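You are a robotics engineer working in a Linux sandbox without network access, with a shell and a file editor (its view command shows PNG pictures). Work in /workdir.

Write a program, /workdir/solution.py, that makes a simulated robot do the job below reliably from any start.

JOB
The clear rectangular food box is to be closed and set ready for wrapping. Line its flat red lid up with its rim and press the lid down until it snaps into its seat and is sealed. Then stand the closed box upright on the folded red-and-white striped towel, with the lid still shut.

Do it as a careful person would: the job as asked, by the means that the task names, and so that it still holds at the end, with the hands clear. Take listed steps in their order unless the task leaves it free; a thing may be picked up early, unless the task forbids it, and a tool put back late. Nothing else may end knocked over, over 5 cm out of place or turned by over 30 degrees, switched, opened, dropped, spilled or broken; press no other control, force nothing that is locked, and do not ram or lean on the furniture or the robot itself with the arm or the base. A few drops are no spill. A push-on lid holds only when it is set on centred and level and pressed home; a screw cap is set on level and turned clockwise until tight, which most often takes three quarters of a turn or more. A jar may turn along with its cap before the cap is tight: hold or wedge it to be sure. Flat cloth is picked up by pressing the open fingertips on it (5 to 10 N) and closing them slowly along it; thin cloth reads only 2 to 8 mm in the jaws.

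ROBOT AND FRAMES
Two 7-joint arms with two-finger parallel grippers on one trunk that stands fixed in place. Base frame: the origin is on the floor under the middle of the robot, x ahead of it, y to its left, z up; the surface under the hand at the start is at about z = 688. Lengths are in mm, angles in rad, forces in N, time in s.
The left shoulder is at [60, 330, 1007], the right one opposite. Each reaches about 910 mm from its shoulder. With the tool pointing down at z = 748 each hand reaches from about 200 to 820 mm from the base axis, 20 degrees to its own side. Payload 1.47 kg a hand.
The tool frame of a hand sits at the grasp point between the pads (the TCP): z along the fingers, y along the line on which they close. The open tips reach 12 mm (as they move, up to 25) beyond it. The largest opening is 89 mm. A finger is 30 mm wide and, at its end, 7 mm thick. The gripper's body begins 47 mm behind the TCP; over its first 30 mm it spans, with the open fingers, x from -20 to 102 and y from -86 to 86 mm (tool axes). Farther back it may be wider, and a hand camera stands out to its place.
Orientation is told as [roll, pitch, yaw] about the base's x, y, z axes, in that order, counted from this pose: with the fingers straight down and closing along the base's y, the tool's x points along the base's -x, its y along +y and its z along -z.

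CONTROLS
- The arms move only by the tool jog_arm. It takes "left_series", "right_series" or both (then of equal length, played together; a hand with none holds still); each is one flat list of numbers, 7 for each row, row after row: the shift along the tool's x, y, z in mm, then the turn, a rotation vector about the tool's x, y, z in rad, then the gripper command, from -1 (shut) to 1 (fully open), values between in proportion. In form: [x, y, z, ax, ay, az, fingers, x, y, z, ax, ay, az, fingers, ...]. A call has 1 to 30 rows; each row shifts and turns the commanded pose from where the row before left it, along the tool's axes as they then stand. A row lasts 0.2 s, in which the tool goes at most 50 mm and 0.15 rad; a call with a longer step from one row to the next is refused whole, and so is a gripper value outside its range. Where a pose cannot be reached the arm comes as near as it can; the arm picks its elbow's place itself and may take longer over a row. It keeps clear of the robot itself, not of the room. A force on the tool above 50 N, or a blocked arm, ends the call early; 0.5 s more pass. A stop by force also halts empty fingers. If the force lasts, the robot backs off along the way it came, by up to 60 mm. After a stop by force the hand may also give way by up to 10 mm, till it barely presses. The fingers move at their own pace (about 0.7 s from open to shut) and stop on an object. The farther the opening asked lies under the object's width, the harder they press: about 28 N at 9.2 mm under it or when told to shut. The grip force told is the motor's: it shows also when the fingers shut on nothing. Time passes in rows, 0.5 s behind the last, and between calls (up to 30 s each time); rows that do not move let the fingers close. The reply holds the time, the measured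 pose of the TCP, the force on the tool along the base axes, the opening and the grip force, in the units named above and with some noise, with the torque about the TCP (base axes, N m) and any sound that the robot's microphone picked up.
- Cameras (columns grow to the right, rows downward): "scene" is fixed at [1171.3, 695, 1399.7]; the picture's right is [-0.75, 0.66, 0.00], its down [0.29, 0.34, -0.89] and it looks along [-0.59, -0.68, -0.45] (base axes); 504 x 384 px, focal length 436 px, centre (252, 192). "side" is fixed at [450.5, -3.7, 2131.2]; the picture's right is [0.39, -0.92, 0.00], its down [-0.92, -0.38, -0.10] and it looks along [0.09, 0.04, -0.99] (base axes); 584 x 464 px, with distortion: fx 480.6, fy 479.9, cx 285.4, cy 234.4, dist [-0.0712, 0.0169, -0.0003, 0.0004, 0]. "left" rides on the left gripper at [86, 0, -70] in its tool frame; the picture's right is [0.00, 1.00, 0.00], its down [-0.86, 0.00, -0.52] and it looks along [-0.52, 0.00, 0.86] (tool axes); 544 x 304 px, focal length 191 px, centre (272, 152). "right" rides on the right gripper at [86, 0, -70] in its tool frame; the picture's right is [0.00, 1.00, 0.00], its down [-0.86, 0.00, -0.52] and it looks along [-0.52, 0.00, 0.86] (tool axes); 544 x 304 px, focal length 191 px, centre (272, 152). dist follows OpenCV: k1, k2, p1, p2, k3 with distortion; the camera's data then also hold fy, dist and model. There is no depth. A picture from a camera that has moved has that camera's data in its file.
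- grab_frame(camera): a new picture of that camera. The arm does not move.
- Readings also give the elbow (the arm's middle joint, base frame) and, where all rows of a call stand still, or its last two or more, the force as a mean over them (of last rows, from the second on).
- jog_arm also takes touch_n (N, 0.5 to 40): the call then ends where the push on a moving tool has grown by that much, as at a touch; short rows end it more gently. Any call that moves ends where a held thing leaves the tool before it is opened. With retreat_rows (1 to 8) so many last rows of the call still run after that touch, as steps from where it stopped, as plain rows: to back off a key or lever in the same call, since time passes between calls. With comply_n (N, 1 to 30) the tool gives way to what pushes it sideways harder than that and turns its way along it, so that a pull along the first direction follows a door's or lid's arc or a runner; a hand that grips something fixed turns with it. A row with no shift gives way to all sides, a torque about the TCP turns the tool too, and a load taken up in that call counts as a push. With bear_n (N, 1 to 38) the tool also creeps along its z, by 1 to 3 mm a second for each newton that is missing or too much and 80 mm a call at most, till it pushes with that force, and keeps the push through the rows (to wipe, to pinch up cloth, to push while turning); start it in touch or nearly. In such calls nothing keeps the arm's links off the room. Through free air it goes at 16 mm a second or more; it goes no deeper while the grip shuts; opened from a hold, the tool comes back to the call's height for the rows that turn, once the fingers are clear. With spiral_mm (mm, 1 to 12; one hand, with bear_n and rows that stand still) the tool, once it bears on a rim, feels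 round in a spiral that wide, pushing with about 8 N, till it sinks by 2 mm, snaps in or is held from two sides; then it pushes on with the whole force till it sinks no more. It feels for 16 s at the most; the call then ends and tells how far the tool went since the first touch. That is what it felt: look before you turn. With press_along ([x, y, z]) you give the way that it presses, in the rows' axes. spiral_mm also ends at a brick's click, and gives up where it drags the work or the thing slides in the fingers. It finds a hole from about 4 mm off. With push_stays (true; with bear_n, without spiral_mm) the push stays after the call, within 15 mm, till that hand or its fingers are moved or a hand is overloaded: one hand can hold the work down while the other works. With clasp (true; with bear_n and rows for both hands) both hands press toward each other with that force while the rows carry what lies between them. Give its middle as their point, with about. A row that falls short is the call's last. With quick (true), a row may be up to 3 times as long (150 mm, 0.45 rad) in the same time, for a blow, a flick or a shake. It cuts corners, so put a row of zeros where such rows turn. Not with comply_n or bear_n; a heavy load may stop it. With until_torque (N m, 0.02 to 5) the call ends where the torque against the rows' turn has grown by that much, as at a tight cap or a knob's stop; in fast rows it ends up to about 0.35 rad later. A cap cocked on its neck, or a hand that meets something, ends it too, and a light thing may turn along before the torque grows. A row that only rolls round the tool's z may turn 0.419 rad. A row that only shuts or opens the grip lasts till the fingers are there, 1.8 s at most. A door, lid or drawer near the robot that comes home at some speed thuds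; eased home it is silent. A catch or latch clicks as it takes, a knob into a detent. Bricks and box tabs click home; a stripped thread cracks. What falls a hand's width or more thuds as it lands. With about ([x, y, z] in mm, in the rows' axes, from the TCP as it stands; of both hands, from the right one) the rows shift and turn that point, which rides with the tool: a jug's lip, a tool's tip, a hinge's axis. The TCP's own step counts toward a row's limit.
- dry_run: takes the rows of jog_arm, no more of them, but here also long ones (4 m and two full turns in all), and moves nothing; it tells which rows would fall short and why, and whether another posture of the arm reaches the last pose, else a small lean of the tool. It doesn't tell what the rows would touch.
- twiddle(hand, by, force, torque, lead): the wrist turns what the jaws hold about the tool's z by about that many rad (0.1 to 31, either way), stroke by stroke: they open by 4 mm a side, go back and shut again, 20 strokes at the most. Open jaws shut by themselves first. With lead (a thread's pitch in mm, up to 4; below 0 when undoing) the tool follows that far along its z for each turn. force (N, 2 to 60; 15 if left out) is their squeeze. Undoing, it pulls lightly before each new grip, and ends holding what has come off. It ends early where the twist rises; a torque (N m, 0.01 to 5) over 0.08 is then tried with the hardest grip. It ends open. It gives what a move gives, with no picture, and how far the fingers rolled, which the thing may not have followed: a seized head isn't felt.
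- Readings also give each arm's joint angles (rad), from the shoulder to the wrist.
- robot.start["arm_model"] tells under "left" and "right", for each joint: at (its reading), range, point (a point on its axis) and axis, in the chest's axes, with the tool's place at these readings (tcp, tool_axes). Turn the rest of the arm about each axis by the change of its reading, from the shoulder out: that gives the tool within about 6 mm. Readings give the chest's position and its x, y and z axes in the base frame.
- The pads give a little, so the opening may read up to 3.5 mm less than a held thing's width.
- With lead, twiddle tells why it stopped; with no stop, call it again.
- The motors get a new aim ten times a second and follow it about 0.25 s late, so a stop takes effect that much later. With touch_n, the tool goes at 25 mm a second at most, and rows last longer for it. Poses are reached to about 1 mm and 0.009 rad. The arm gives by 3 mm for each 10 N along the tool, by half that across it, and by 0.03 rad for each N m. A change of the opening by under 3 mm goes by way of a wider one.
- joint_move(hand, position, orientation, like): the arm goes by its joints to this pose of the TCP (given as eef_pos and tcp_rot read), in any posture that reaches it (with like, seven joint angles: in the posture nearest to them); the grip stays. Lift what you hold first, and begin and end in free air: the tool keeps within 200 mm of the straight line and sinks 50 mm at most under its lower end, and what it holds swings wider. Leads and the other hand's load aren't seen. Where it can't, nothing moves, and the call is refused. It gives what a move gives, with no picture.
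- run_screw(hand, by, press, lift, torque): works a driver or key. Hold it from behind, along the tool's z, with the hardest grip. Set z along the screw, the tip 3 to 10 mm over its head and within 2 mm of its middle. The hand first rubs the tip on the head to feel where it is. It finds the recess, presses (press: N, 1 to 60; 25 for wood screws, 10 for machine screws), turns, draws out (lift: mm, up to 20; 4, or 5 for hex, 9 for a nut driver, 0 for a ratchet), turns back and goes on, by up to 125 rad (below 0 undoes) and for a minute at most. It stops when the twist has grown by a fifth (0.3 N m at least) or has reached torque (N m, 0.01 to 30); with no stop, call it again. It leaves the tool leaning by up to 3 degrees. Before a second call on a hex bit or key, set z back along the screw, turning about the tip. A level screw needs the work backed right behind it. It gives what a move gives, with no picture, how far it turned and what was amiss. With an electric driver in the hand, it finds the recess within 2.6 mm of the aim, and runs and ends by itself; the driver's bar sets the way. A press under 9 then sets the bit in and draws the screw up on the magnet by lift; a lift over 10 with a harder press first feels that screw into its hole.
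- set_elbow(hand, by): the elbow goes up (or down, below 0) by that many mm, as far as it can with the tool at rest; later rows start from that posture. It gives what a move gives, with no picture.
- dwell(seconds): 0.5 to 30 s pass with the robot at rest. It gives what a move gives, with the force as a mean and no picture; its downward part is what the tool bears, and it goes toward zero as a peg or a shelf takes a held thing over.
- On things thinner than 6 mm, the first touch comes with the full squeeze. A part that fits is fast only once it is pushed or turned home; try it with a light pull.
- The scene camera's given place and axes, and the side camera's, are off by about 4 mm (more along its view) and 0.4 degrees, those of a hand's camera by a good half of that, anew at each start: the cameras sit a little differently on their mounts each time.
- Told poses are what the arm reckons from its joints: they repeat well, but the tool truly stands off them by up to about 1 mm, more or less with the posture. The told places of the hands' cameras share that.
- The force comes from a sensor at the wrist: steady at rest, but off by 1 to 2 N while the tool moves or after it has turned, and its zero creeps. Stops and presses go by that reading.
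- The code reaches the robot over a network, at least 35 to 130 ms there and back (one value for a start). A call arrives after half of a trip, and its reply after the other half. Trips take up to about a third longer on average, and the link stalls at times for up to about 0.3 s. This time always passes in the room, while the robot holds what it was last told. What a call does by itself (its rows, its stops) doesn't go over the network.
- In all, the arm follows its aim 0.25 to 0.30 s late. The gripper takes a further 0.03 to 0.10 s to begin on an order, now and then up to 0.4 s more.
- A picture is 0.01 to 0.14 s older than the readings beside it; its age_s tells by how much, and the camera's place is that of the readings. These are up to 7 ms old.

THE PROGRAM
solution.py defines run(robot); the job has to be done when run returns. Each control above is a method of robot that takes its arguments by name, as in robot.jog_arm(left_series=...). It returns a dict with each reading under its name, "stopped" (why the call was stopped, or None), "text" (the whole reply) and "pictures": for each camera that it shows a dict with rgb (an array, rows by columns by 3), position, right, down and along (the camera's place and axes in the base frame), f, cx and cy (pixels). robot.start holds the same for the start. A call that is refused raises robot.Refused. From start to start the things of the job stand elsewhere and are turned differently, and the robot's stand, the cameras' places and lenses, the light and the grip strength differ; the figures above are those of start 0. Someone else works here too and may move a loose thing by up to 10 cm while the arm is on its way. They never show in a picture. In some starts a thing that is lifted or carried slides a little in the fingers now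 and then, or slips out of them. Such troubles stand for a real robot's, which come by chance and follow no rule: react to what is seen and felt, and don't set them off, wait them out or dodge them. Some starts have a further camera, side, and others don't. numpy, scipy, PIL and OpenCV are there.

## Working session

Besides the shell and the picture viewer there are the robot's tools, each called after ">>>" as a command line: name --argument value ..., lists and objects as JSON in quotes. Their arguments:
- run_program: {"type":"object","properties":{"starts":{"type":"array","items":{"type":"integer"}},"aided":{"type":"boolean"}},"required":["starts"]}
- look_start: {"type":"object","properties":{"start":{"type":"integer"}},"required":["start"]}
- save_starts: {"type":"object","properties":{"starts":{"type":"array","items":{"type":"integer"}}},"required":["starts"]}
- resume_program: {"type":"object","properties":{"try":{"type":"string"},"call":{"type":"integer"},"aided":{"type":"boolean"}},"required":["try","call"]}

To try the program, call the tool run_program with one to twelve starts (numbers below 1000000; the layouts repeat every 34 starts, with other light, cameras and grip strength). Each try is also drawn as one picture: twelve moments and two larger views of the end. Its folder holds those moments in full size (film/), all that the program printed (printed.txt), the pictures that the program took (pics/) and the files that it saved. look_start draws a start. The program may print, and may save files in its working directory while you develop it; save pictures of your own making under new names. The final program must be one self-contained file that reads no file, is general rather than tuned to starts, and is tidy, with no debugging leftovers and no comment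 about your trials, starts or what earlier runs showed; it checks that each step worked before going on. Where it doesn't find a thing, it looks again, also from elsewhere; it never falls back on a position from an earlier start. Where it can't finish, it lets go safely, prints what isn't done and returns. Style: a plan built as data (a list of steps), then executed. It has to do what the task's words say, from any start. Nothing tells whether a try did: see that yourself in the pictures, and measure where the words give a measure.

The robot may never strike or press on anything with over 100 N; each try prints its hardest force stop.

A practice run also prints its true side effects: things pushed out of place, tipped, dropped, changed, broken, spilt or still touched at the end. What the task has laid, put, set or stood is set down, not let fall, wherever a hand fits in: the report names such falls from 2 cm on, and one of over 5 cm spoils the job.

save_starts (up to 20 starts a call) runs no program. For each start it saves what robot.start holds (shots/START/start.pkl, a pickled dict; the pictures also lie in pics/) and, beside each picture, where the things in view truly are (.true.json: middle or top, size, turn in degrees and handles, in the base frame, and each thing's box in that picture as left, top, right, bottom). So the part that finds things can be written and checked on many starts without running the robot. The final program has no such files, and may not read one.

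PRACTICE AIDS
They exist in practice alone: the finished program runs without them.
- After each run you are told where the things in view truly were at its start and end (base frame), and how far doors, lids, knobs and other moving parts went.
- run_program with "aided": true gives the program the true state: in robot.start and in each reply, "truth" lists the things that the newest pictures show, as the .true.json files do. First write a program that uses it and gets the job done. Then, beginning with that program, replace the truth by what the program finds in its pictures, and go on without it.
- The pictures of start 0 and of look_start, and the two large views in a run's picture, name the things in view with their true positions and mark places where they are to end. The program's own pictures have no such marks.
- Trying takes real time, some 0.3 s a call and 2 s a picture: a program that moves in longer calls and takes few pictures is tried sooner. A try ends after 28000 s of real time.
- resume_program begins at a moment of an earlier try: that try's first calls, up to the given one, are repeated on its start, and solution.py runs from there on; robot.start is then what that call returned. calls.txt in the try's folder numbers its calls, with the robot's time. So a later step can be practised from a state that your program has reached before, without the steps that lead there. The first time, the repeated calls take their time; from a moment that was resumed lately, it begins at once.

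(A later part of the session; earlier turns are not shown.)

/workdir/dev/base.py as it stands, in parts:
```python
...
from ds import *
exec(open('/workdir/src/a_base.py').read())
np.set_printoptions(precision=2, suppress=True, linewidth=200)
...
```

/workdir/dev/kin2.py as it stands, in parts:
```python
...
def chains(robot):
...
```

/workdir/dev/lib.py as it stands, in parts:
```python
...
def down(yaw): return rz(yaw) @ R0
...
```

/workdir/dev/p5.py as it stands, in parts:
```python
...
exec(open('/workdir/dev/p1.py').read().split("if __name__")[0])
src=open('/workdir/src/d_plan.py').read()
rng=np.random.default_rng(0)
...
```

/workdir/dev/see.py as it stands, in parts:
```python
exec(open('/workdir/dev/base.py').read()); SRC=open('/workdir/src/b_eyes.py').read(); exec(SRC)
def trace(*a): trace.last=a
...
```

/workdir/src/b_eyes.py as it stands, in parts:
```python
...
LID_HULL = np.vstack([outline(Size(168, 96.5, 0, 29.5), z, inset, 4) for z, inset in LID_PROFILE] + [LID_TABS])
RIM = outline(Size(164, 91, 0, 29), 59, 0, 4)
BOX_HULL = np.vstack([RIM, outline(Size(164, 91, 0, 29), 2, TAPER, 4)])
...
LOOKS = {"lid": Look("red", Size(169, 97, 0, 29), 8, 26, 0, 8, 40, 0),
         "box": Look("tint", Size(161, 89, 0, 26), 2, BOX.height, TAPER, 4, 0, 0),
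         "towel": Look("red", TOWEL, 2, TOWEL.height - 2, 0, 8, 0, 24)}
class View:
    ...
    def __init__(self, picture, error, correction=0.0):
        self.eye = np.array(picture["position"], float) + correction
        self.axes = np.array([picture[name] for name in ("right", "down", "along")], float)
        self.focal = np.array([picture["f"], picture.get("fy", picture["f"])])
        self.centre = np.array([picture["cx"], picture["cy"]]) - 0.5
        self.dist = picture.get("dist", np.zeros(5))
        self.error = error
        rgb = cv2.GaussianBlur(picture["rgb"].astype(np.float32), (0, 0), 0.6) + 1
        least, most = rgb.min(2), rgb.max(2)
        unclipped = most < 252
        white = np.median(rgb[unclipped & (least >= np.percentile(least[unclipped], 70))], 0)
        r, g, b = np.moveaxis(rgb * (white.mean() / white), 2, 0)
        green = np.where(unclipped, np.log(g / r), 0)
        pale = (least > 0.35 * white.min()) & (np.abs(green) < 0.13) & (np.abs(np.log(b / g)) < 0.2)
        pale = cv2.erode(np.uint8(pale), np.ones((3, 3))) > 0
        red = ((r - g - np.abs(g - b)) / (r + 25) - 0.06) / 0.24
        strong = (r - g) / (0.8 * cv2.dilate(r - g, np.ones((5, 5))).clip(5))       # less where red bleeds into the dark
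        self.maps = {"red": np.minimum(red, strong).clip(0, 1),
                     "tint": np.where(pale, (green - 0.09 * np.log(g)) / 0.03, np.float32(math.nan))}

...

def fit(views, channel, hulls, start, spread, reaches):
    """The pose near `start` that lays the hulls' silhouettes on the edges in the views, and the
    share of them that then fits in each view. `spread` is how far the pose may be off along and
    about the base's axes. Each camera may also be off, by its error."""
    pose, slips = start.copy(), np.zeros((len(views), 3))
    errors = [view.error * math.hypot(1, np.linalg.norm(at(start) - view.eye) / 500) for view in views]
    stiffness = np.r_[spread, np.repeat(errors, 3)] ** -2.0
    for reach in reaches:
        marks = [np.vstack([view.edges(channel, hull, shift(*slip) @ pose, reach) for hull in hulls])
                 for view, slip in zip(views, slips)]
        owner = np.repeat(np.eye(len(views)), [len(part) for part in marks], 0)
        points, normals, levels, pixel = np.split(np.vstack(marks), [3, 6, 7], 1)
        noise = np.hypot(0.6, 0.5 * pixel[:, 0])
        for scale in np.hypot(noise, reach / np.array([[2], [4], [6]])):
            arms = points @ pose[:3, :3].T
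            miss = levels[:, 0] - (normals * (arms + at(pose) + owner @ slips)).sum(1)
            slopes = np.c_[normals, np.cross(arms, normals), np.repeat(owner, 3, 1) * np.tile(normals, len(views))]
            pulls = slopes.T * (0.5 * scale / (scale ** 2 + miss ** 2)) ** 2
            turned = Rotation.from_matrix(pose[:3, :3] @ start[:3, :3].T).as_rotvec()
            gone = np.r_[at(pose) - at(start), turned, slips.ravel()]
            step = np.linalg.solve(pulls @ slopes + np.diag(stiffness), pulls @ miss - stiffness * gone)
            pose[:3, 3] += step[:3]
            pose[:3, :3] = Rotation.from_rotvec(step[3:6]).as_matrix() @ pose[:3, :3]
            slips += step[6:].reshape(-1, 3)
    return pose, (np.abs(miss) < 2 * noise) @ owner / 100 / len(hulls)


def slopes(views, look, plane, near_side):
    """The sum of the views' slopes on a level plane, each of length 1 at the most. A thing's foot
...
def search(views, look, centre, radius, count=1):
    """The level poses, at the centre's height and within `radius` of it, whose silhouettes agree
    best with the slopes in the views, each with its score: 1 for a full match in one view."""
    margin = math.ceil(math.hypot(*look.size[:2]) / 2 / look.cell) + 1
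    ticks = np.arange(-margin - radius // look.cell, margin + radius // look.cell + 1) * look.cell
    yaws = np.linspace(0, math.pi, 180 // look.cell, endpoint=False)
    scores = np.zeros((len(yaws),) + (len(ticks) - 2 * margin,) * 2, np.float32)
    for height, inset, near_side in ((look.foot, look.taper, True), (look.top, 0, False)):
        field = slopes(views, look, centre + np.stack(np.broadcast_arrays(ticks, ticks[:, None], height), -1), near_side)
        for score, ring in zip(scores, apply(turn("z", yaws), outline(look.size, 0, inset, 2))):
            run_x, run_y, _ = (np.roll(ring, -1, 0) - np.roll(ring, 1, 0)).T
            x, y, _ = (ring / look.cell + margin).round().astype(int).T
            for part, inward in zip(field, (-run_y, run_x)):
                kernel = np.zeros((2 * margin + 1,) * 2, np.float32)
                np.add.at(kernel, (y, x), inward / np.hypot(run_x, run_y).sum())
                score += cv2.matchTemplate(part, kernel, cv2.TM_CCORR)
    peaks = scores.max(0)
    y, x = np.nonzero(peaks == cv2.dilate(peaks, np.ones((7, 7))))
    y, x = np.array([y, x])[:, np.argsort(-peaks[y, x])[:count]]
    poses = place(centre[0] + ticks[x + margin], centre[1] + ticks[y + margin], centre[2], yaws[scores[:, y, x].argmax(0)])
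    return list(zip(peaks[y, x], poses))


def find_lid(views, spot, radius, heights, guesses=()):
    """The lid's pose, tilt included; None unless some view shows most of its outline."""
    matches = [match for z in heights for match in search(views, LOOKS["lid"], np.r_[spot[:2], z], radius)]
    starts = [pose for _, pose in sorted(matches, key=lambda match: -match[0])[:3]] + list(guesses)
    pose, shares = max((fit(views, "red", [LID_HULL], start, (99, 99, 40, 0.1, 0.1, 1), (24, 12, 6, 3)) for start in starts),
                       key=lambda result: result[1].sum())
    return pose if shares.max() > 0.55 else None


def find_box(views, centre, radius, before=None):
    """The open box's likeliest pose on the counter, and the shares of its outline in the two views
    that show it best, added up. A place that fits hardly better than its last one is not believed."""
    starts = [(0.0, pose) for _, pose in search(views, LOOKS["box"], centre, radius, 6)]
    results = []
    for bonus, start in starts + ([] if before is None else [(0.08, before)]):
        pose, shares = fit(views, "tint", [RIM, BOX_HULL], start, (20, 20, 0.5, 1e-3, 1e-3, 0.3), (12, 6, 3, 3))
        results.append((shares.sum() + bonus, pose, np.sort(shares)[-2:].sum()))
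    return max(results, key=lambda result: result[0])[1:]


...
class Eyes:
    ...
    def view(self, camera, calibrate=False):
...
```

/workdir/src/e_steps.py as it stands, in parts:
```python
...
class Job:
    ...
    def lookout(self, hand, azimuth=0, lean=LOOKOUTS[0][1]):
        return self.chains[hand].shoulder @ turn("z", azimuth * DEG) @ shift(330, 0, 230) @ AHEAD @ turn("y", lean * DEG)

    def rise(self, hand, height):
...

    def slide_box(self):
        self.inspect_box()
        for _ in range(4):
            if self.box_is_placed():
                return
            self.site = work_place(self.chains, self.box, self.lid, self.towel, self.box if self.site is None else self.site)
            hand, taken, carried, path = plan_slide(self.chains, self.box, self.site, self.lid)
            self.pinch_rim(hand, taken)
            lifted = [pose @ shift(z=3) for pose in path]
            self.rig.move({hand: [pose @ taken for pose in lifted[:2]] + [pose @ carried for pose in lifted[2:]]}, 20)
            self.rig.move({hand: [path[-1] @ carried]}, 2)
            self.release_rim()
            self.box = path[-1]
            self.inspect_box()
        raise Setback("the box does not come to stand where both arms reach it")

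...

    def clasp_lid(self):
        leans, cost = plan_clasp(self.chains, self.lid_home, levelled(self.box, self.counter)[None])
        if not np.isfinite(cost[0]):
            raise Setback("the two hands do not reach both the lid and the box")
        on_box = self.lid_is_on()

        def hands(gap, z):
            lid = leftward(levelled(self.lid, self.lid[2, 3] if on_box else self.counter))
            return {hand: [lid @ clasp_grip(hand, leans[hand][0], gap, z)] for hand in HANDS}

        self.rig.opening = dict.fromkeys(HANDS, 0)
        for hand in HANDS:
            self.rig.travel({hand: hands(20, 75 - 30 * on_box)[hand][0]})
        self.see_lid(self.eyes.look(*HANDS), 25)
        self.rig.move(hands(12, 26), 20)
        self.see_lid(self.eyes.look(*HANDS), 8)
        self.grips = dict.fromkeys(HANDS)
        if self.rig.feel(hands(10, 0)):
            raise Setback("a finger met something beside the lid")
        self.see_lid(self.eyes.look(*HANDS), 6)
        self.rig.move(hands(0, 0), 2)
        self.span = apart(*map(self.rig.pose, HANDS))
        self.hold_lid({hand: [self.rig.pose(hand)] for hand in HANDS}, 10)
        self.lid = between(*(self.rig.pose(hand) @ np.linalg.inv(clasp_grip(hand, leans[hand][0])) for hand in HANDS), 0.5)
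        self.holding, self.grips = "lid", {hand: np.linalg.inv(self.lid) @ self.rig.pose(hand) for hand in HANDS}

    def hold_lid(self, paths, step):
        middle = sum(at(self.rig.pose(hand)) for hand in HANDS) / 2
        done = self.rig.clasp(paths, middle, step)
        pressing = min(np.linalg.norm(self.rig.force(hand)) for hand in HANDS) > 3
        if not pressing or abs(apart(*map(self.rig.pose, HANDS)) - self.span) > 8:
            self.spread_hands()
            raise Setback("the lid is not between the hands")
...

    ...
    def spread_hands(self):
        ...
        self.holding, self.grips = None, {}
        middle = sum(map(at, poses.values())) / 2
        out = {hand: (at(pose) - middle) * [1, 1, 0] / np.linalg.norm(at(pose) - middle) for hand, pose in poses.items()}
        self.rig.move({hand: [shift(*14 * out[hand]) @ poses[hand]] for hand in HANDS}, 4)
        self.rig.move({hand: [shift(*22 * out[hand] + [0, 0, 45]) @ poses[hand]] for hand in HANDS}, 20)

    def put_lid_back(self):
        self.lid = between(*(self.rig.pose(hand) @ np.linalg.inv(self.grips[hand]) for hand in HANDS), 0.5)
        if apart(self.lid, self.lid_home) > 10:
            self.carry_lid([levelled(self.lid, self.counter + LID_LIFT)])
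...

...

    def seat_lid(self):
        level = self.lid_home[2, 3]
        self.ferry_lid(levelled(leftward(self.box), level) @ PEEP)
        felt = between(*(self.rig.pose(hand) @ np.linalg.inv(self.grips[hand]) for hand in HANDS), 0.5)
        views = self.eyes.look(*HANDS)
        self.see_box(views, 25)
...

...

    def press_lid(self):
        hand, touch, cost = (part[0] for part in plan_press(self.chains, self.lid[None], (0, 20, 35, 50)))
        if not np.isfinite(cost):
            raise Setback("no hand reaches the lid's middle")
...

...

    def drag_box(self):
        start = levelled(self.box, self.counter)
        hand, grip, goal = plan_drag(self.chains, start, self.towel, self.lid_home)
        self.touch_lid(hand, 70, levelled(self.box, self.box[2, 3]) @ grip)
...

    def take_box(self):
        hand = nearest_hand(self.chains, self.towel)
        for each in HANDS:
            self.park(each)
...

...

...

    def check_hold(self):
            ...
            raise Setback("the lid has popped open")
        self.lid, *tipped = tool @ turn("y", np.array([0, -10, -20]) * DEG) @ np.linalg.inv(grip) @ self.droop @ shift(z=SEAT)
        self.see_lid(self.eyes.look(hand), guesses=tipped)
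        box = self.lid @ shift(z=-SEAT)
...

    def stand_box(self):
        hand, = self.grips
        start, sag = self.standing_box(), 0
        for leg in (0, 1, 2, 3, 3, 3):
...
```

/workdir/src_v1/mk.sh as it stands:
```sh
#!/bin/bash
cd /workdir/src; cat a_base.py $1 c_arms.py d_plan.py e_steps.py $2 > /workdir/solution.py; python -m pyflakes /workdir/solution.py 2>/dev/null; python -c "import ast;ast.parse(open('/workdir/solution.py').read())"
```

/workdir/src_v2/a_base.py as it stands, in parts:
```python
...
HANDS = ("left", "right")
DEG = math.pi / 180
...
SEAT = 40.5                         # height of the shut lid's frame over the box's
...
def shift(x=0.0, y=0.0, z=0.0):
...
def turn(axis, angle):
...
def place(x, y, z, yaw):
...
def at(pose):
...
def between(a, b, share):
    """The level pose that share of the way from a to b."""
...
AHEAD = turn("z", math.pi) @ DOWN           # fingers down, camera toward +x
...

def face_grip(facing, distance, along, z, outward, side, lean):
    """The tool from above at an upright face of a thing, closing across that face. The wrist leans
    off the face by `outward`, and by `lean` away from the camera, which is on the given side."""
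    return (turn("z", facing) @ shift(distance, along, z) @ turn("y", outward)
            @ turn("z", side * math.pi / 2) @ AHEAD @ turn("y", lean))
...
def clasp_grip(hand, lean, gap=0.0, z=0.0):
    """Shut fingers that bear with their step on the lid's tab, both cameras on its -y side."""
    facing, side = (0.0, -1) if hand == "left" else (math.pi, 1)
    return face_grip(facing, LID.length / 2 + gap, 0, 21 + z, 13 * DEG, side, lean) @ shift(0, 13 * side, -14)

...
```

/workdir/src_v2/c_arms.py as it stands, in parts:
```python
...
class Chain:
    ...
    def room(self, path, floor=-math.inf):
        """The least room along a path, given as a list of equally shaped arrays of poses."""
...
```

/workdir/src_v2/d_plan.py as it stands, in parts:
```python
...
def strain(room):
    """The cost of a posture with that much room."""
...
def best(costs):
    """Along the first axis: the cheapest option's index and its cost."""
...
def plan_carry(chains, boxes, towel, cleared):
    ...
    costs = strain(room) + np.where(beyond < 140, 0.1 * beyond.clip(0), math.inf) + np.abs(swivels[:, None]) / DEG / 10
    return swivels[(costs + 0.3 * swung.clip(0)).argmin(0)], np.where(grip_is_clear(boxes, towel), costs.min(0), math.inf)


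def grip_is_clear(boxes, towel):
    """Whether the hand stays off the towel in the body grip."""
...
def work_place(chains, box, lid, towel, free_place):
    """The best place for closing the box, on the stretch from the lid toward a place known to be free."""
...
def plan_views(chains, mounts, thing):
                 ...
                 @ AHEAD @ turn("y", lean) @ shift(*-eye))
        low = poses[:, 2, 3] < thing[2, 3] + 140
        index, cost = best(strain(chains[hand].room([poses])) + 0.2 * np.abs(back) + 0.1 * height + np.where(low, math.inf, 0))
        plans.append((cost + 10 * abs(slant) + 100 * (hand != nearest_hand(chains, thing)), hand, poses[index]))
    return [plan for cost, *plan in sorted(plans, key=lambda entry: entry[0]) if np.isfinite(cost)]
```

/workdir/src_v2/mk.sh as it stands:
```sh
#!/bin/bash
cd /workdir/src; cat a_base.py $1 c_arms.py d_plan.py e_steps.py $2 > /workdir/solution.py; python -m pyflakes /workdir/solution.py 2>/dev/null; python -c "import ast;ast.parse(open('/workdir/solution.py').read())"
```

```bash
cd /workdir; python - <<'E'
def sub(path, old, new, n=1):
    s=open(path).read(); assert s.count(old)==n, (path, old, s.count(old)); open(path,'w').write(s.replace(old,new))
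A='src/a_base.py'; B='src/b_eyes.py'; C='src/c_arms.py'; P='src/d_plan.py'; S='src/e_steps.py'
sub(A, 'def face_grip(facing, distance', 'def face_grip(normal, distance')
sub(A, 'return (turn("z", facing) @ shift(distance', 'return (turn("z", normal) @ shift(distance')
sub(A, '''    facing, side = (0.0, -1) if hand == "left" else (math.pi, 1)
    return face_grip(facing,''', '''    normal, side = (0.0, -1) if hand == "left" else (math.pi, 1)
    return face_grip(normal,''')
sub(B, '''        strong = (r - g) / (0.8 * cv2.dilate(r - g, np.ones((5, 5))).clip(5))       # less where red bleeds into the dark
''', '''        strong = (r - g) / (0.8 * cv2.dilate(r - g, np.ones((5, 5))).clip(5))   # low where red bleeds into the dark
''')
sub(B, '''            slopes = np.c_[normals, np.cross(arms, normals), np.repeat(owner, 3, 1) * np.tile(normals, len(views))]
            pulls = slopes.T *''', '''            rates = np.c_[normals, np.cross(arms, normals), np.repeat(owner, 3, 1) * np.tile(normals, len(views))]
            pulls = rates.T *''')
sub(B, 'pulls @ slopes + np.diag', 'pulls @ rates + np.diag')
sub(B, '''        field = slopes(views, look, centre + np.stack(np.broadcast_arrays(ticks, ticks[:, None], height), -1), near_side)
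''', '''        plane = centre + np.stack(np.broadcast_arrays(ticks, ticks[:, None], height), -1)
        field = slopes(views, look, plane, near_side)
''')
sub(B, '''    poses = place(centre[0] + ticks[x + margin], centre[1] + ticks[y + margin], centre[2], yaws[scores[:, y, x].argmax(0)])
''', '''    yaw = yaws[scores[:, y, x].argmax(0)]
    poses = place(centre[0] + ticks[x + margin], centre[1] + ticks[y + margin], centre[2], yaw)
''')
sub(B, '''    starts = [pose for _, pose in sorted(matches, key=lambda match: -match[0])[:3]] + list(guesses)
    pose, shares = max((fit(views, "red", [LID_HULL], start, (99, 99, 40, 0.1, 0.1, 1), (24, 12, 6, 3)) for start in starts),
                       key=lambda result: result[1].sum())
''', '''    seeds = [pose for _, pose in sorted(matches, key=lambda match: -match[0])[:3]] + list(guesses)
    results = [fit(views, "red", [LID_HULL], seed, (99, 99, 40, 0.1, 0.1, 1), (24, 12, 6, 3)) for seed in seeds]
    pose, shares = max(results, key=lambda result: result[1].sum())
''')
sub(B, '''    starts = [(0.0, pose) for _, pose in search(views, LOOKS["box"], centre, radius, 6)]
    results = []
    for bonus, start in starts + ([] if before is None else [(0.08, before)]):
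        pose, shares = fit(views, "tint", [RIM, BOX_HULL], start,''', '''    seeds = [(0.0, pose) for _, pose in search(views, LOOKS["box"], centre, radius, 6)]
    results = []
    for bonus, seed in seeds + ([] if before is None else [(0.08, before)]):
        pose, shares = fit(views, "tint", [RIM, BOX_HULL], seed,''')
sub(B, 'def fit(views, channel, hulls, start, spread, reaches):\n    """The pose near `start`', 'def fit(views, channel, hulls, seed, spread, reaches):\n    """The pose near `seed`')
sub(B, 'pose, slips = start.copy()', 'pose, slips = seed.copy()')
sub(B, 'np.linalg.norm(at(start) - view.eye)', 'np.linalg.norm(at(seed) - view.eye)')
sub(B, 'pose[:3, :3] @ start[:3, :3].T', 'pose[:3, :3] @ seed[:3, :3].T')
sub(B, 'np.r_[at(pose) - at(start), turned', 'np.r_[at(pose) - at(seed), turned')
sub(P, '''    return swivels[(costs + 0.3 * swung.clip(0)).argmin(0)], np.where(grip_is_clear(boxes, towel), costs.min(0), math.inf)
''', '''    chosen = swivels[(costs + 0.3 * swung.clip(0)).argmin(0)]
    return chosen, np.where(grip_is_clear(boxes, towel), costs.min(0), math.inf)
''')
sub(P, '''        low = poses[:, 2, 3] < thing[2, 3] + 140
        index, cost = best(strain(chains[hand].room([poses])) + 0.2 * np.abs(back) + 0.1 * height + np.where(low, math.inf, 0))
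''', '''        too_low = np.where(poses[:, 2, 3] < thing[2, 3] + 140, math.inf, 0)
        index, cost = best(strain(chains[hand].room([poses])) + 0.2 * np.abs(back) + 0.1 * height + too_low)
''')
sub(S, '''        return self.chains[hand].shoulder @ turn("z", azimuth * DEG) @ shift(330, 0, 230) @ AHEAD @ turn("y", lean * DEG)
''', '''        shoulder = self.chains[hand].shoulder
        return shoulder @ turn("z", azimuth * DEG) @ shift(330, 0, 230) @ AHEAD @ turn("y", lean * DEG)
''')
sub(S, '''            self.site = work_place(self.chains, self.box, self.lid, self.towel, self.box if self.site is None else self.site)
''', '''            free_place = self.box if self.site is None else self.site
            self.site = work_place(self.chains, self.box, self.lid, self.towel, free_place)
''')
sub(S, '''        self.lid = between(*(self.rig.pose(hand) @ np.linalg.inv(clasp_grip(hand, leans[hand][0])) for hand in HANDS), 0.5)
''', '''        self.lid = self.felt_lid({hand: clasp_grip(hand, leans[hand][0]) for hand in HANDS})
''')
sub(S, '''        self.lid = between(*(self.rig.pose(hand) @ np.linalg.inv(self.grips[hand]) for hand in HANDS), 0.5)
''', '''        self.lid = self.felt_lid(self.grips)
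''')
sub(S, '''        felt = between(*(self.rig.pose(hand) @ np.linalg.inv(self.grips[hand]) for hand in HANDS), 0.5)
''', '''        felt = self.felt_lid(self.grips)
''')
sub(S, '''    def hold_lid(self, paths, step):
''', '''    def felt_lid(self, grips):
        """The clasped lid's pose, going by the hands."""
        return between(*(self.rig.pose(hand) @ np.linalg.inv(grips[hand]) for hand in HANDS), 0.5)

    def hold_lid(self, paths, step):
        """Take the clasping hands through their poses, and check that the lid is still between them."""
''')
sub(S, '''        out = {hand: (at(pose) - middle) * [1, 1, 0] / np.linalg.norm(at(pose) - middle) for hand, pose in poses.items()}
''', '''        out = {hand: (at(pose) - middle) * [1, 1, 0] for hand, pose in poses.items()}
        out = {hand: way / np.linalg.norm(way) for hand, way in out.items()}
''')
sub(S, '''        self.lid, *tipped = tool @ turn("y", np.array([0, -10, -20]) * DEG) @ np.linalg.inv(grip) @ self.droop @ shift(z=SEAT)
''', '''        slips = turn("y", np.array([0, -10, -20]) * DEG)
        self.lid, *tipped = tool @ slips @ np.linalg.inv(grip) @ self.droop @ shift(z=SEAT)
''')
sub(S, '''    def slide_box(self):
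''', '''    def slide_box(self):
        """Pinch one of its walls and take it, just clear of the counter, to a site beside the lid."""
''')
sub(S, '''    def clasp_lid(self):
''', '''    def clasp_lid(self):
        """Bring shut fingers down beside the lid's two ends, looking on the way, and press them in."""
''')
sub(S, '''    def seat_lid(self):
''', '''    def seat_lid(self):
        """Look at the rim and the clasped lid together, hook the lid over the rim and let it go."""
''')
sub(S, '''    def press_lid(self):
''', '''    def press_lid(self):
        """Press on the lid's middle till it is heard to snap. The touch also tells the counter's height."""
''')
sub(S, '''    def drag_box(self):
''', '''    def drag_box(self):
        """Draw the closed box along by bearing lightly on its lid."""
''')
sub(S, '''    def take_box(self):
''', '''    def take_box(self):
        """Slide the open fingers in under the lid's skirt from one end, and shut them on the body."""
''')
sub(S, '''    def stand_box(self):
''', '''    def stand_box(self):
        """Carry it over in legs, checking the hold and the towel's place after each, and set it down."""
''')
E
src/mk.sh b_eyes.py; awk 'length>120{print FNR": "length": "$0}' solution.py; grep -n -i "trace\|debug\|trial\|truth\|open(\|pickle" solution.py; wc solution.py; sed -n '/^class Job/,/# ---- the open box/p' solution.py
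```

```text
 1320  8182 66092 solution.py
class Job:
    """What is known about the things, and the steps of the plan."""

    def __init__(self, robot):
        self.rig = Rig(robot)
        self.chains = self.rig.chains
        self.eyes = Eyes(self.rig)
        self.counter = self.lid = self.box = self.towel = None
        self.site = None            # where the box is to be closed
        self.lid_home = None        # where the lid was picked up from the counter
        self.refused_snap = False   # pressing did not shut the lid as it lies now
        self.holding = None         # "rim", "lid" or "body"
        self.grips = {}             # the poses of the hands that are at a thing, in that thing's frame
        self.span = None            # the clasping hands' distance
        self.swivel = None          # the closed box's turn on its way to the towel
        self.droop = None           # the gripped box's pose, relative to where it would be if level

    # ---- what holds

    def lid_sounds(self):
        """The lid snaps into its seat and pops out of it."""
        return re.findall("snap|pop", " ".join(self.rig.sounds))

    def sealed(self):
        return self.lid_sounds()[-1:] == ["snap"]

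    def lid_is_on(self):
        return self.lid[2, 3] > self.counter + SEAT / 2

    def lid_is_level(self):
        return tilt_of(self.lid) < 7 * DEG and abs(self.lid[2, 3] - SEAT - self.standing_box()[2, 3]) < 7

    def lid_is_askew(self):
        in_line = self.lid_is_level() or "pop" in self.lid_sounds()
        return self.lid_is_on() and not self.sealed() and (self.refused_snap or not in_line)

    def box_is_placed(self):
        ends = self.box @ turn("z", np.array([0, math.pi]))
        return (self.site is not None and apart(self.box, self.site) < 25
                and clearance(self.box, self.lid, self.towel) > 8
                and np.isfinite(workable(self.chains, ends, self.lid, self.towel)).any())

    def box_is_on_towel(self):
        return apart(self.box, self.towel) < 25 and self.lid_is_level()

    def box_has_strayed(self):
        """Whether it stands out beyond its site, where the low wrist could meet other things."""
        route = place(*at(self.lid_home), bearing(self.lid_home, self.towel))
        box, site = np.abs(apply(np.linalg.inv(route), np.array([at(self.box), at(self.site)]))[:, 1])
        return box > site + 25

    def standing_box(self):
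        on_towel = outside(at(self.box), self.towel, TOWEL) < 0
        return levelled(self.box, self.counter + TOWEL.height * on_towel)

    def carry_plan(self):
        """The closed box's frame for the body grip and its turn on the way; None if there is none."""
        ends = self.standing_box() @ turn("z", np.array([0, math.pi]))
        swivels, costs = plan_carry(self.chains, ends, self.towel, self.lid_home)
        if np.isfinite(costs.min()) and self.lid_is_level() and not self.box_has_strayed():
            return ends[costs.argmin()], swivels[costs.argmin()]
        return None

    # ---- looking

    def update(self, name, pose, moved):
        """Note where a thing is now; it is a setback if it is gone or over `moved` from where it was."""
        before = getattr(self, name)
        if pose is None:
            raise Unseen("the %s is not to be seen" % name)
        setattr(self, name, facing(pose, before))
        if drift(pose, before) > moved:
            raise Setback("the %s is %.0f mm from where it was" % (name, drift(pose, before)))

    def see_lid(self, views, moved=math.inf, guesses=()):
        heights = (self.lid[2, 3], self.counter, self.counter + SEAT + TOWEL.height / 2)
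        self.update("lid", find_lid(views, at(self.lid), NEARBY, heights, [self.lid, *guesses]), moved)
        if self.holding == "lid":
            return
        if self.lid_home is None or (abs(self.lid[2, 3] - self.counter) < 8 and tilt_of(self.lid) < 3 * DEG):
            self.counter = self.lid[2, 3]
            self.box, self.towel = levelled(self.box, self.counter), levelled(self.towel, self.counter)
        elif self.lid_is_on():
            self.box = self.lid @ shift(z=-SEAT)

    def see_box(self, views, moved=math.inf):
        pose, share = find_box(views, at(self.box), NEARBY, self.box)
        self.update("box", pose if share > 0.4 else None, moved)

    def see_towel(self):
        views = self.eyes.look(*HANDS, *self.eyes.fixed)
        self.towel = find_towel(views, self.lid, at(self.towel), NEARBY, self.towel)

    def inspect(self, thing, see):
        """Take a close look at a thing from above, and from other sides if that does not show it."""
        for hand, pose in plan_views(self.chains, self.eyes.mounts, levelled(thing, self.counter))[:3]:
            self.park(other(hand))
            self.rig.opening[hand] = OPEN
            self.rig.travel({hand: pose})
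            with contextlib.suppress(Unseen):
                return see(self.eyes.look(hand))
        raise Setback("a close look did not show the thing that was looked for")

    def inspect_lid(self):
        self.inspect(self.lid, self.see_lid)

    def inspect_box(self):
        self.inspect(self.box, self.see_box)

    def survey(self):
        """Look over the whole counter from one pair of lookouts after another, till all is found."""
        views = []
        for azimuth, lean in LOOKOUTS:
            self.rig.opening = dict.fromkeys(HANDS, OPEN)
            self.rig.travel({hand: self.lookout(hand, azimuth, lean) for hand in HANDS})
            views += self.eyes.look(*HANDS, calibrate=True)
            found, sure = self.find_all(views + self.eyes.look(*self.eyes.fixed))
            if sure:
                return
        if not found:
            raise Setback("the lid, the box and the towel are not all to be seen")

    def find_all(self, views):
        """Whether the views show the lid and the towel, and whether they leave no doubt of the box."""
        untouched = self.lid_home is None       # then the lid's height tells the counter's
        heights = range(600, 1101, 25) if untouched else self.counter + np.array([0, SEAT + TOWEL.height / 2])
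        lid = find_lid(views, WORKSPACE, WORKSPACE_RADIUS, heights)
        if lid is None:
            return False, False
        self.lid, self.counter = lid, lid[2, 3] if untouched else self.counter
        middle = np.r_[WORKSPACE, self.counter]
        self.box, share = (lid @ shift(z=-SEAT), 1) if self.lid_is_on() else find_box(views, middle, WORKSPACE_RADIUS)
        self.towel = find_towel(views, lid, middle, WORKSPACE_RADIUS, self.towel)
        return self.towel is not None, self.towel is not None and share > 0.95

    # ---- getting out of the way

    def lookout(self, hand, azimuth=0, lean=LOOKOUTS[0][1]):
        shoulder = self.chains[hand].shoulder
        return shoulder @ turn("z", azimuth * DEG) @ shift(330, 0, 230) @ AHEAD @ turn("y", lean * DEG)

    def rise(self, hand, height):
        """Go up until the TCP is that high over the counter, toward the shoulder if it is far out."""
        pose = self.rig.pose(hand)
        if self.counter is None or pose[2, 3] > self.counter + height - 5:
            return
        inward = (at(self.chains[hand].shoulder) - at(pose))[:2] / apart(self.chains[hand].shoulder, pose)
        pulls = np.arange(0, 161, 40)
        goals = shift(*np.outer(inward, pulls), self.counter + height - pose[2, 3]) @ pose
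        self.rig.move({hand: [goals[best(strain(self.chains[hand].room([goals])) + 0.2 * pulls)[0]]]})

    def park(self, hand):
        rest = self.lookout(hand)
        if self.rig.miss(hand, rest) > 10:
            self.rise(hand, 180)
            if abs(self.rig.now[hand + "_joint angles"][4]) > 0.9:
                self.rig.swing(hand, rest)
            else:
                self.rig.travel({hand: rest})

    def let_go(self):
        """Set down whatever is held and draw the hands away from the things."""
        if self.holding == "lid":
            self.put_lid_back()
        elif self.holding and max(map(self.rig.width, self.grips)) < 1.5:
            self.holding = None
        elif self.holding == "body":
            self.lower_box()
        elif self.holding == "rim":
            self.release_rim()
        for hand in list(self.grips):
            del self.grips[hand]
            self.rig.move({hand: [backed(self.rig.pose(hand), 60)]}, 15)
        for hand in HANDS:
            self.rise(hand, 150)
        for hand in HANDS:
            self.park(hand)

    # ---- the open box
```

```bash
cd /workdir; src/mk.sh b_eyes.py z_debug.py; echo built
```

```text
built
```

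>>> run_program --starts '[72,49,147,80]' --aided true

```text
start 72: the program ran to its end; ended at 150 s after 111 calls; force stops 0; side effects: none; picture: runs/036_start72/film.png
truly, at the start (base frame, mm): food box middle [548.0, 251.0, 940.0], turned 28.0 degrees; folded tea towel middle [365.0, 595.0, 918.0], turned 153.0 degrees; spray boost button middle [702.0, -446.0, 1164.0], slid to -0.0 (shut 0.0, open 2.0); lid middle [330.0, 300.0, 928.0], turned -90.0 degrees; spray head middle [720.0, -447.0, 1159.0], slid to -0.0 (shut 0.0, open 70.0); tumbler middle [585.0, 515.0, 956.0], turned -90.0 degrees; mug middle [588.0, 625.0, 965.0], turned -150.0 degrees; tap spout middle [852.0, -448.0, 1256.0], turned to -0.0 degrees (shut 0.0, open 75.0)
truly, at the end (base frame, mm): food box middle [365.0, 600.0, 957.0], turned 103.0 degrees; folded tea towel middle [365.0, 595.0, 918.0], turned 154.0 degrees; spray head middle [720.0, -447.0, 1159.0], slid to -0.0 (shut 0.0, open 70.0); lid middle [365.0, 600.0, 986.0], turned -77.0 degrees; tumbler middle [585.0, 515.0, 956.0], turned -90.0 degrees
truly, parts that move: spray boost button slides from 0 (shut) to 2 (open) mm: -0 at the start, -0 to -0 on the way, -0 at the end; spray head slides from 0 (shut) to 70 (open) mm: -0 at the start, -0 to -0 on the way, -0 at the end; tap spout turns from 0 (shut) to 75 (open) degrees: -0 at the start, -0 to -0 on the way, -0 at the end; wide unit top drawer slides from 0 (shut) to 420 (open) mm: 0 at the start, 0 to 0 on the way, 0 at the end
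Done: the closed box stands on the towel.

start 49: the program ran to its end; ended at 161 s after 114 calls; force stops 0; side effects: none; picture: runs/036_start49/film.png
truly, at the start (base frame, mm): food box middle [750.0, -175.0, 940.0], turned -134.0 degrees; folded tea towel middle [786.0, 196.0, 918.0], turned -105.0 degrees; lid middle [516.0, -21.0, 928.0], turned -135.0 degrees
truly, at the end (base frame, mm): food box middle [790.0, 196.0, 957.0], turned -58.0 degrees; folded tea towel middle [786.0, 196.0, 918.0], turned -105.0 degrees
truly, parts that move: wide unit top drawer slides from 0 (shut) to 420 (open) mm: 0 at the start, 0 to 0 on the way, 0 at the end
Done: the closed box stands on the towel.

start 147: the program ran to its end; ended at 178 s after 126 calls; force stops 0; side effects: none; picture: runs/036_start147/film.png
truly, at the start (base frame, mm): food box middle [607.0, 325.0, 940.0], turned 145.0 degrees; folded tea towel middle [378.0, 633.0, 918.0], turned 109.0 degrees; spray head middle [720.0, -447.0, 1159.0], slid to -0.0 (shut 0.0, open 70.0); steel pot middle [612.0, -320.0, 764.0], turned -90.0 degrees; lid middle [330.0, 300.0, 928.0], turned -90.0 degrees; tap spout middle [852.0, -448.0, 1256.0], turned to -0.0 degrees (shut 0.0, open 75.0); mug middle [696.0, -217.0, 772.0], turned -49.0 degrees; wooden cup middle [592.0, -190.0, 751.0], turned -70.0 degrees; mug middle [601.0, -101.0, 772.0], turned 29.0 degrees; mug middle [793.0, -197.0, 772.0], turned 8.0 degrees; short glass middle [677.0, -108.0, 754.0], turned -60.0 degrees; sink grid middle [681.0, -450.0, 703.0], turned -90.0 degrees; tall cut glass middle [761.0, -111.0, 785.0], turned -78.0 degrees; tap lever middle [936.0, -526.0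, 1049.0], turned to 0.0 degrees (shut 0.0, open 32.0); tap temperature knob middle [936.0, -519.0, 991.0], turned to -0.0 degrees (shut -45.0, open 45.0); wine glass middle [865.0, -224.0, 814.0], turned -90.0 degrees
truly, at the end (base frame, mm): food box middle [380.0, 634.0, 957.0], turned 92.0 degrees; folded tea towel middle [378.0, 633.0, 918.0], turned 109.0 degrees; spray boost button middle [702.0, -446.0, 1164.0], slid to -0.0 (shut 0.0, open 2.0); spray head middle [720.0, -447.0, 1159.0], slid to -0.0 (shut 0.0, open 70.0); lid middle [380.0, 634.0, 986.0], turned -88.0 degrees; tumbler middle [585.0, 515.0, 956.0], turned -90.0 degrees
truly, parts that move: spray head slides from 0 (shut) to 70 (open) mm: -0 at the start, -0 to -0 on the way, -0 at the end; tap spout turns from 0 (shut) to 75 (open) degrees: -0 at the start, -0 to -0 on the way, -0 at the end; tap lever turns from 0 (shut) to 32 (open) degrees: 0 at the start, 0 to 0 on the way, 0 at the end; tap temperature knob turns from -45 (shut) to 45 (open) degrees: -0 at the start, -0 to -0 on the way, -0 at the end; spray boost button slides from 0 (shut) to 2 (open) mm: -0 at the start, -0 to -0 on the way, -0 at the end; wide unit top drawer slides from 0 (shut) to 420 (open) mm: 0 at the start, 0 to 0 on the way, 0 at the end; spray bottle trigger turns from 0 (shut) to 20 (open) degrees: -0 at the start, -0 to -0 on the way, -0 at the end
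setback: the box is 64 mm from where it was
Done: the closed box stands on the towel.

start 80: the program ran to its end; ended at 161 s after 114 calls; force stops 0; side effects: none; picture: runs/036_start80/film.png
truly, at the start (base frame, mm): food box middle [773.0, -230.0, 940.0], turned -40.0 degrees; folded tea towel middle [905.0, 208.0, 918.0], turned 55.0 degrees; lid middle [552.0, -56.0, 928.0], turned -135.0 degrees
truly, at the end (base frame, mm): food box middle [900.0, 207.0, 957.0], turned -43.0 degrees; folded tea towel middle [905.0, 208.0, 918.0], turned 55.0 degrees
truly, parts that move: wide unit top drawer slides from 0 (shut) to 420 (open) mm: 0 at the start, 0 to 0 on the way, 0 at the end; dial turns from 0 (shut) to 355 (open) degrees: 0 at the start, 0 to 0 on the way, 0 at the end
Done: the closed box stands on the towel.
```

```bash
cd /workdir; python dev/clear.py '036_*' | cut -c1-200; src/mk.sh b_eyes.py; cp solution.py dev/final_a.py; tail -48 solution.py
```

```text
036_start147 [(14, '27 slide_box>pinch_rim>feel'), (40, '58 seat_lid>spread_hands>move'), (74, '64 press_lid>touch_lid>travel>move')]
036_start49 [(60, '13 slide_box>pinch_rim>feel'), (87, '57 press_lid>leave_lid>move'), (92, '41 seat_lid>carry_lid>hold_lid>clasp')]
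036_start72 [(68, '44 seat_lid>spread_hands>move'), (72, '98 stand_box>lower_box>fingers'), (76, '102 finish>let_go>rise>move')]
036_start80 [(123, '13 slide_box>pinch_rim>feel'), (128, '57 press_lid'), (129, '72 take_box>feel')]
        self.let_go()
        self.inspect_lid()
        self.see_towel()
        self.let_go()
        if not (self.sealed() and self.box_is_on_towel()):
            raise Setback("the box does not stand shut and upright in the middle of the towel")


Step = namedtuple("Step", "task action needed")

PLAN = [
    Step("find the lid, the box and the towel", Job.survey, lambda job: True),
    Step("look at the lid from close by", Job.inspect_lid, lambda job: True),
    Step("take the lid off again, as it lies askew", Job.take_lid_off, Job.lid_is_askew),
    Step("slide the box to where both arms reach", Job.slide_box, lambda job: not job.lid_is_on()),
    Step("pick up the lid", Job.lift_lid, lambda job: not job.lid_is_on()),
    Step("line the lid up with the rim", Job.seat_lid, lambda job: job.holding == "lid"),
    Step("press the lid home", Job.press_lid, lambda job: not job.sealed()),
    Step("draw the closed box to where it can be gripped", Job.drag_box,
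         lambda job: not job.box_is_on_towel() and job.carry_plan() is None),
    Step("pick up the closed box", Job.take_box, lambda job: not job.box_is_on_towel()),
    Step("stand the box on the towel", Job.stand_box, lambda job: job.holding == "body"),
    Step("clear the hands and check the result", Job.finish, lambda job: True),
]
ROUNDS = 10


def run(robot):
    job = Job(robot)
    for _ in range(ROUNDS):
        try:
            for index, step in enumerate(PLAN):
                if step.needed(job):
                    print("%6.1f s  %s" % (job.rig.now["clock"], step.task))
                    step.action(job)
            print("Done: the closed box stands on the towel.")
            return
        except (Setback, robot.Refused) as trouble:
            print("          setback: %s" % trouble)
        for _ in range(3):
            try:
                job.let_go()
                break
            except (Setback, robot.Refused) as trouble:
                print("          setback while letting go: %s" % trouble)
        if job.holding:
            break
    print("Not done: " + "; ".join(step.task for step in PLAN[index:]))
```

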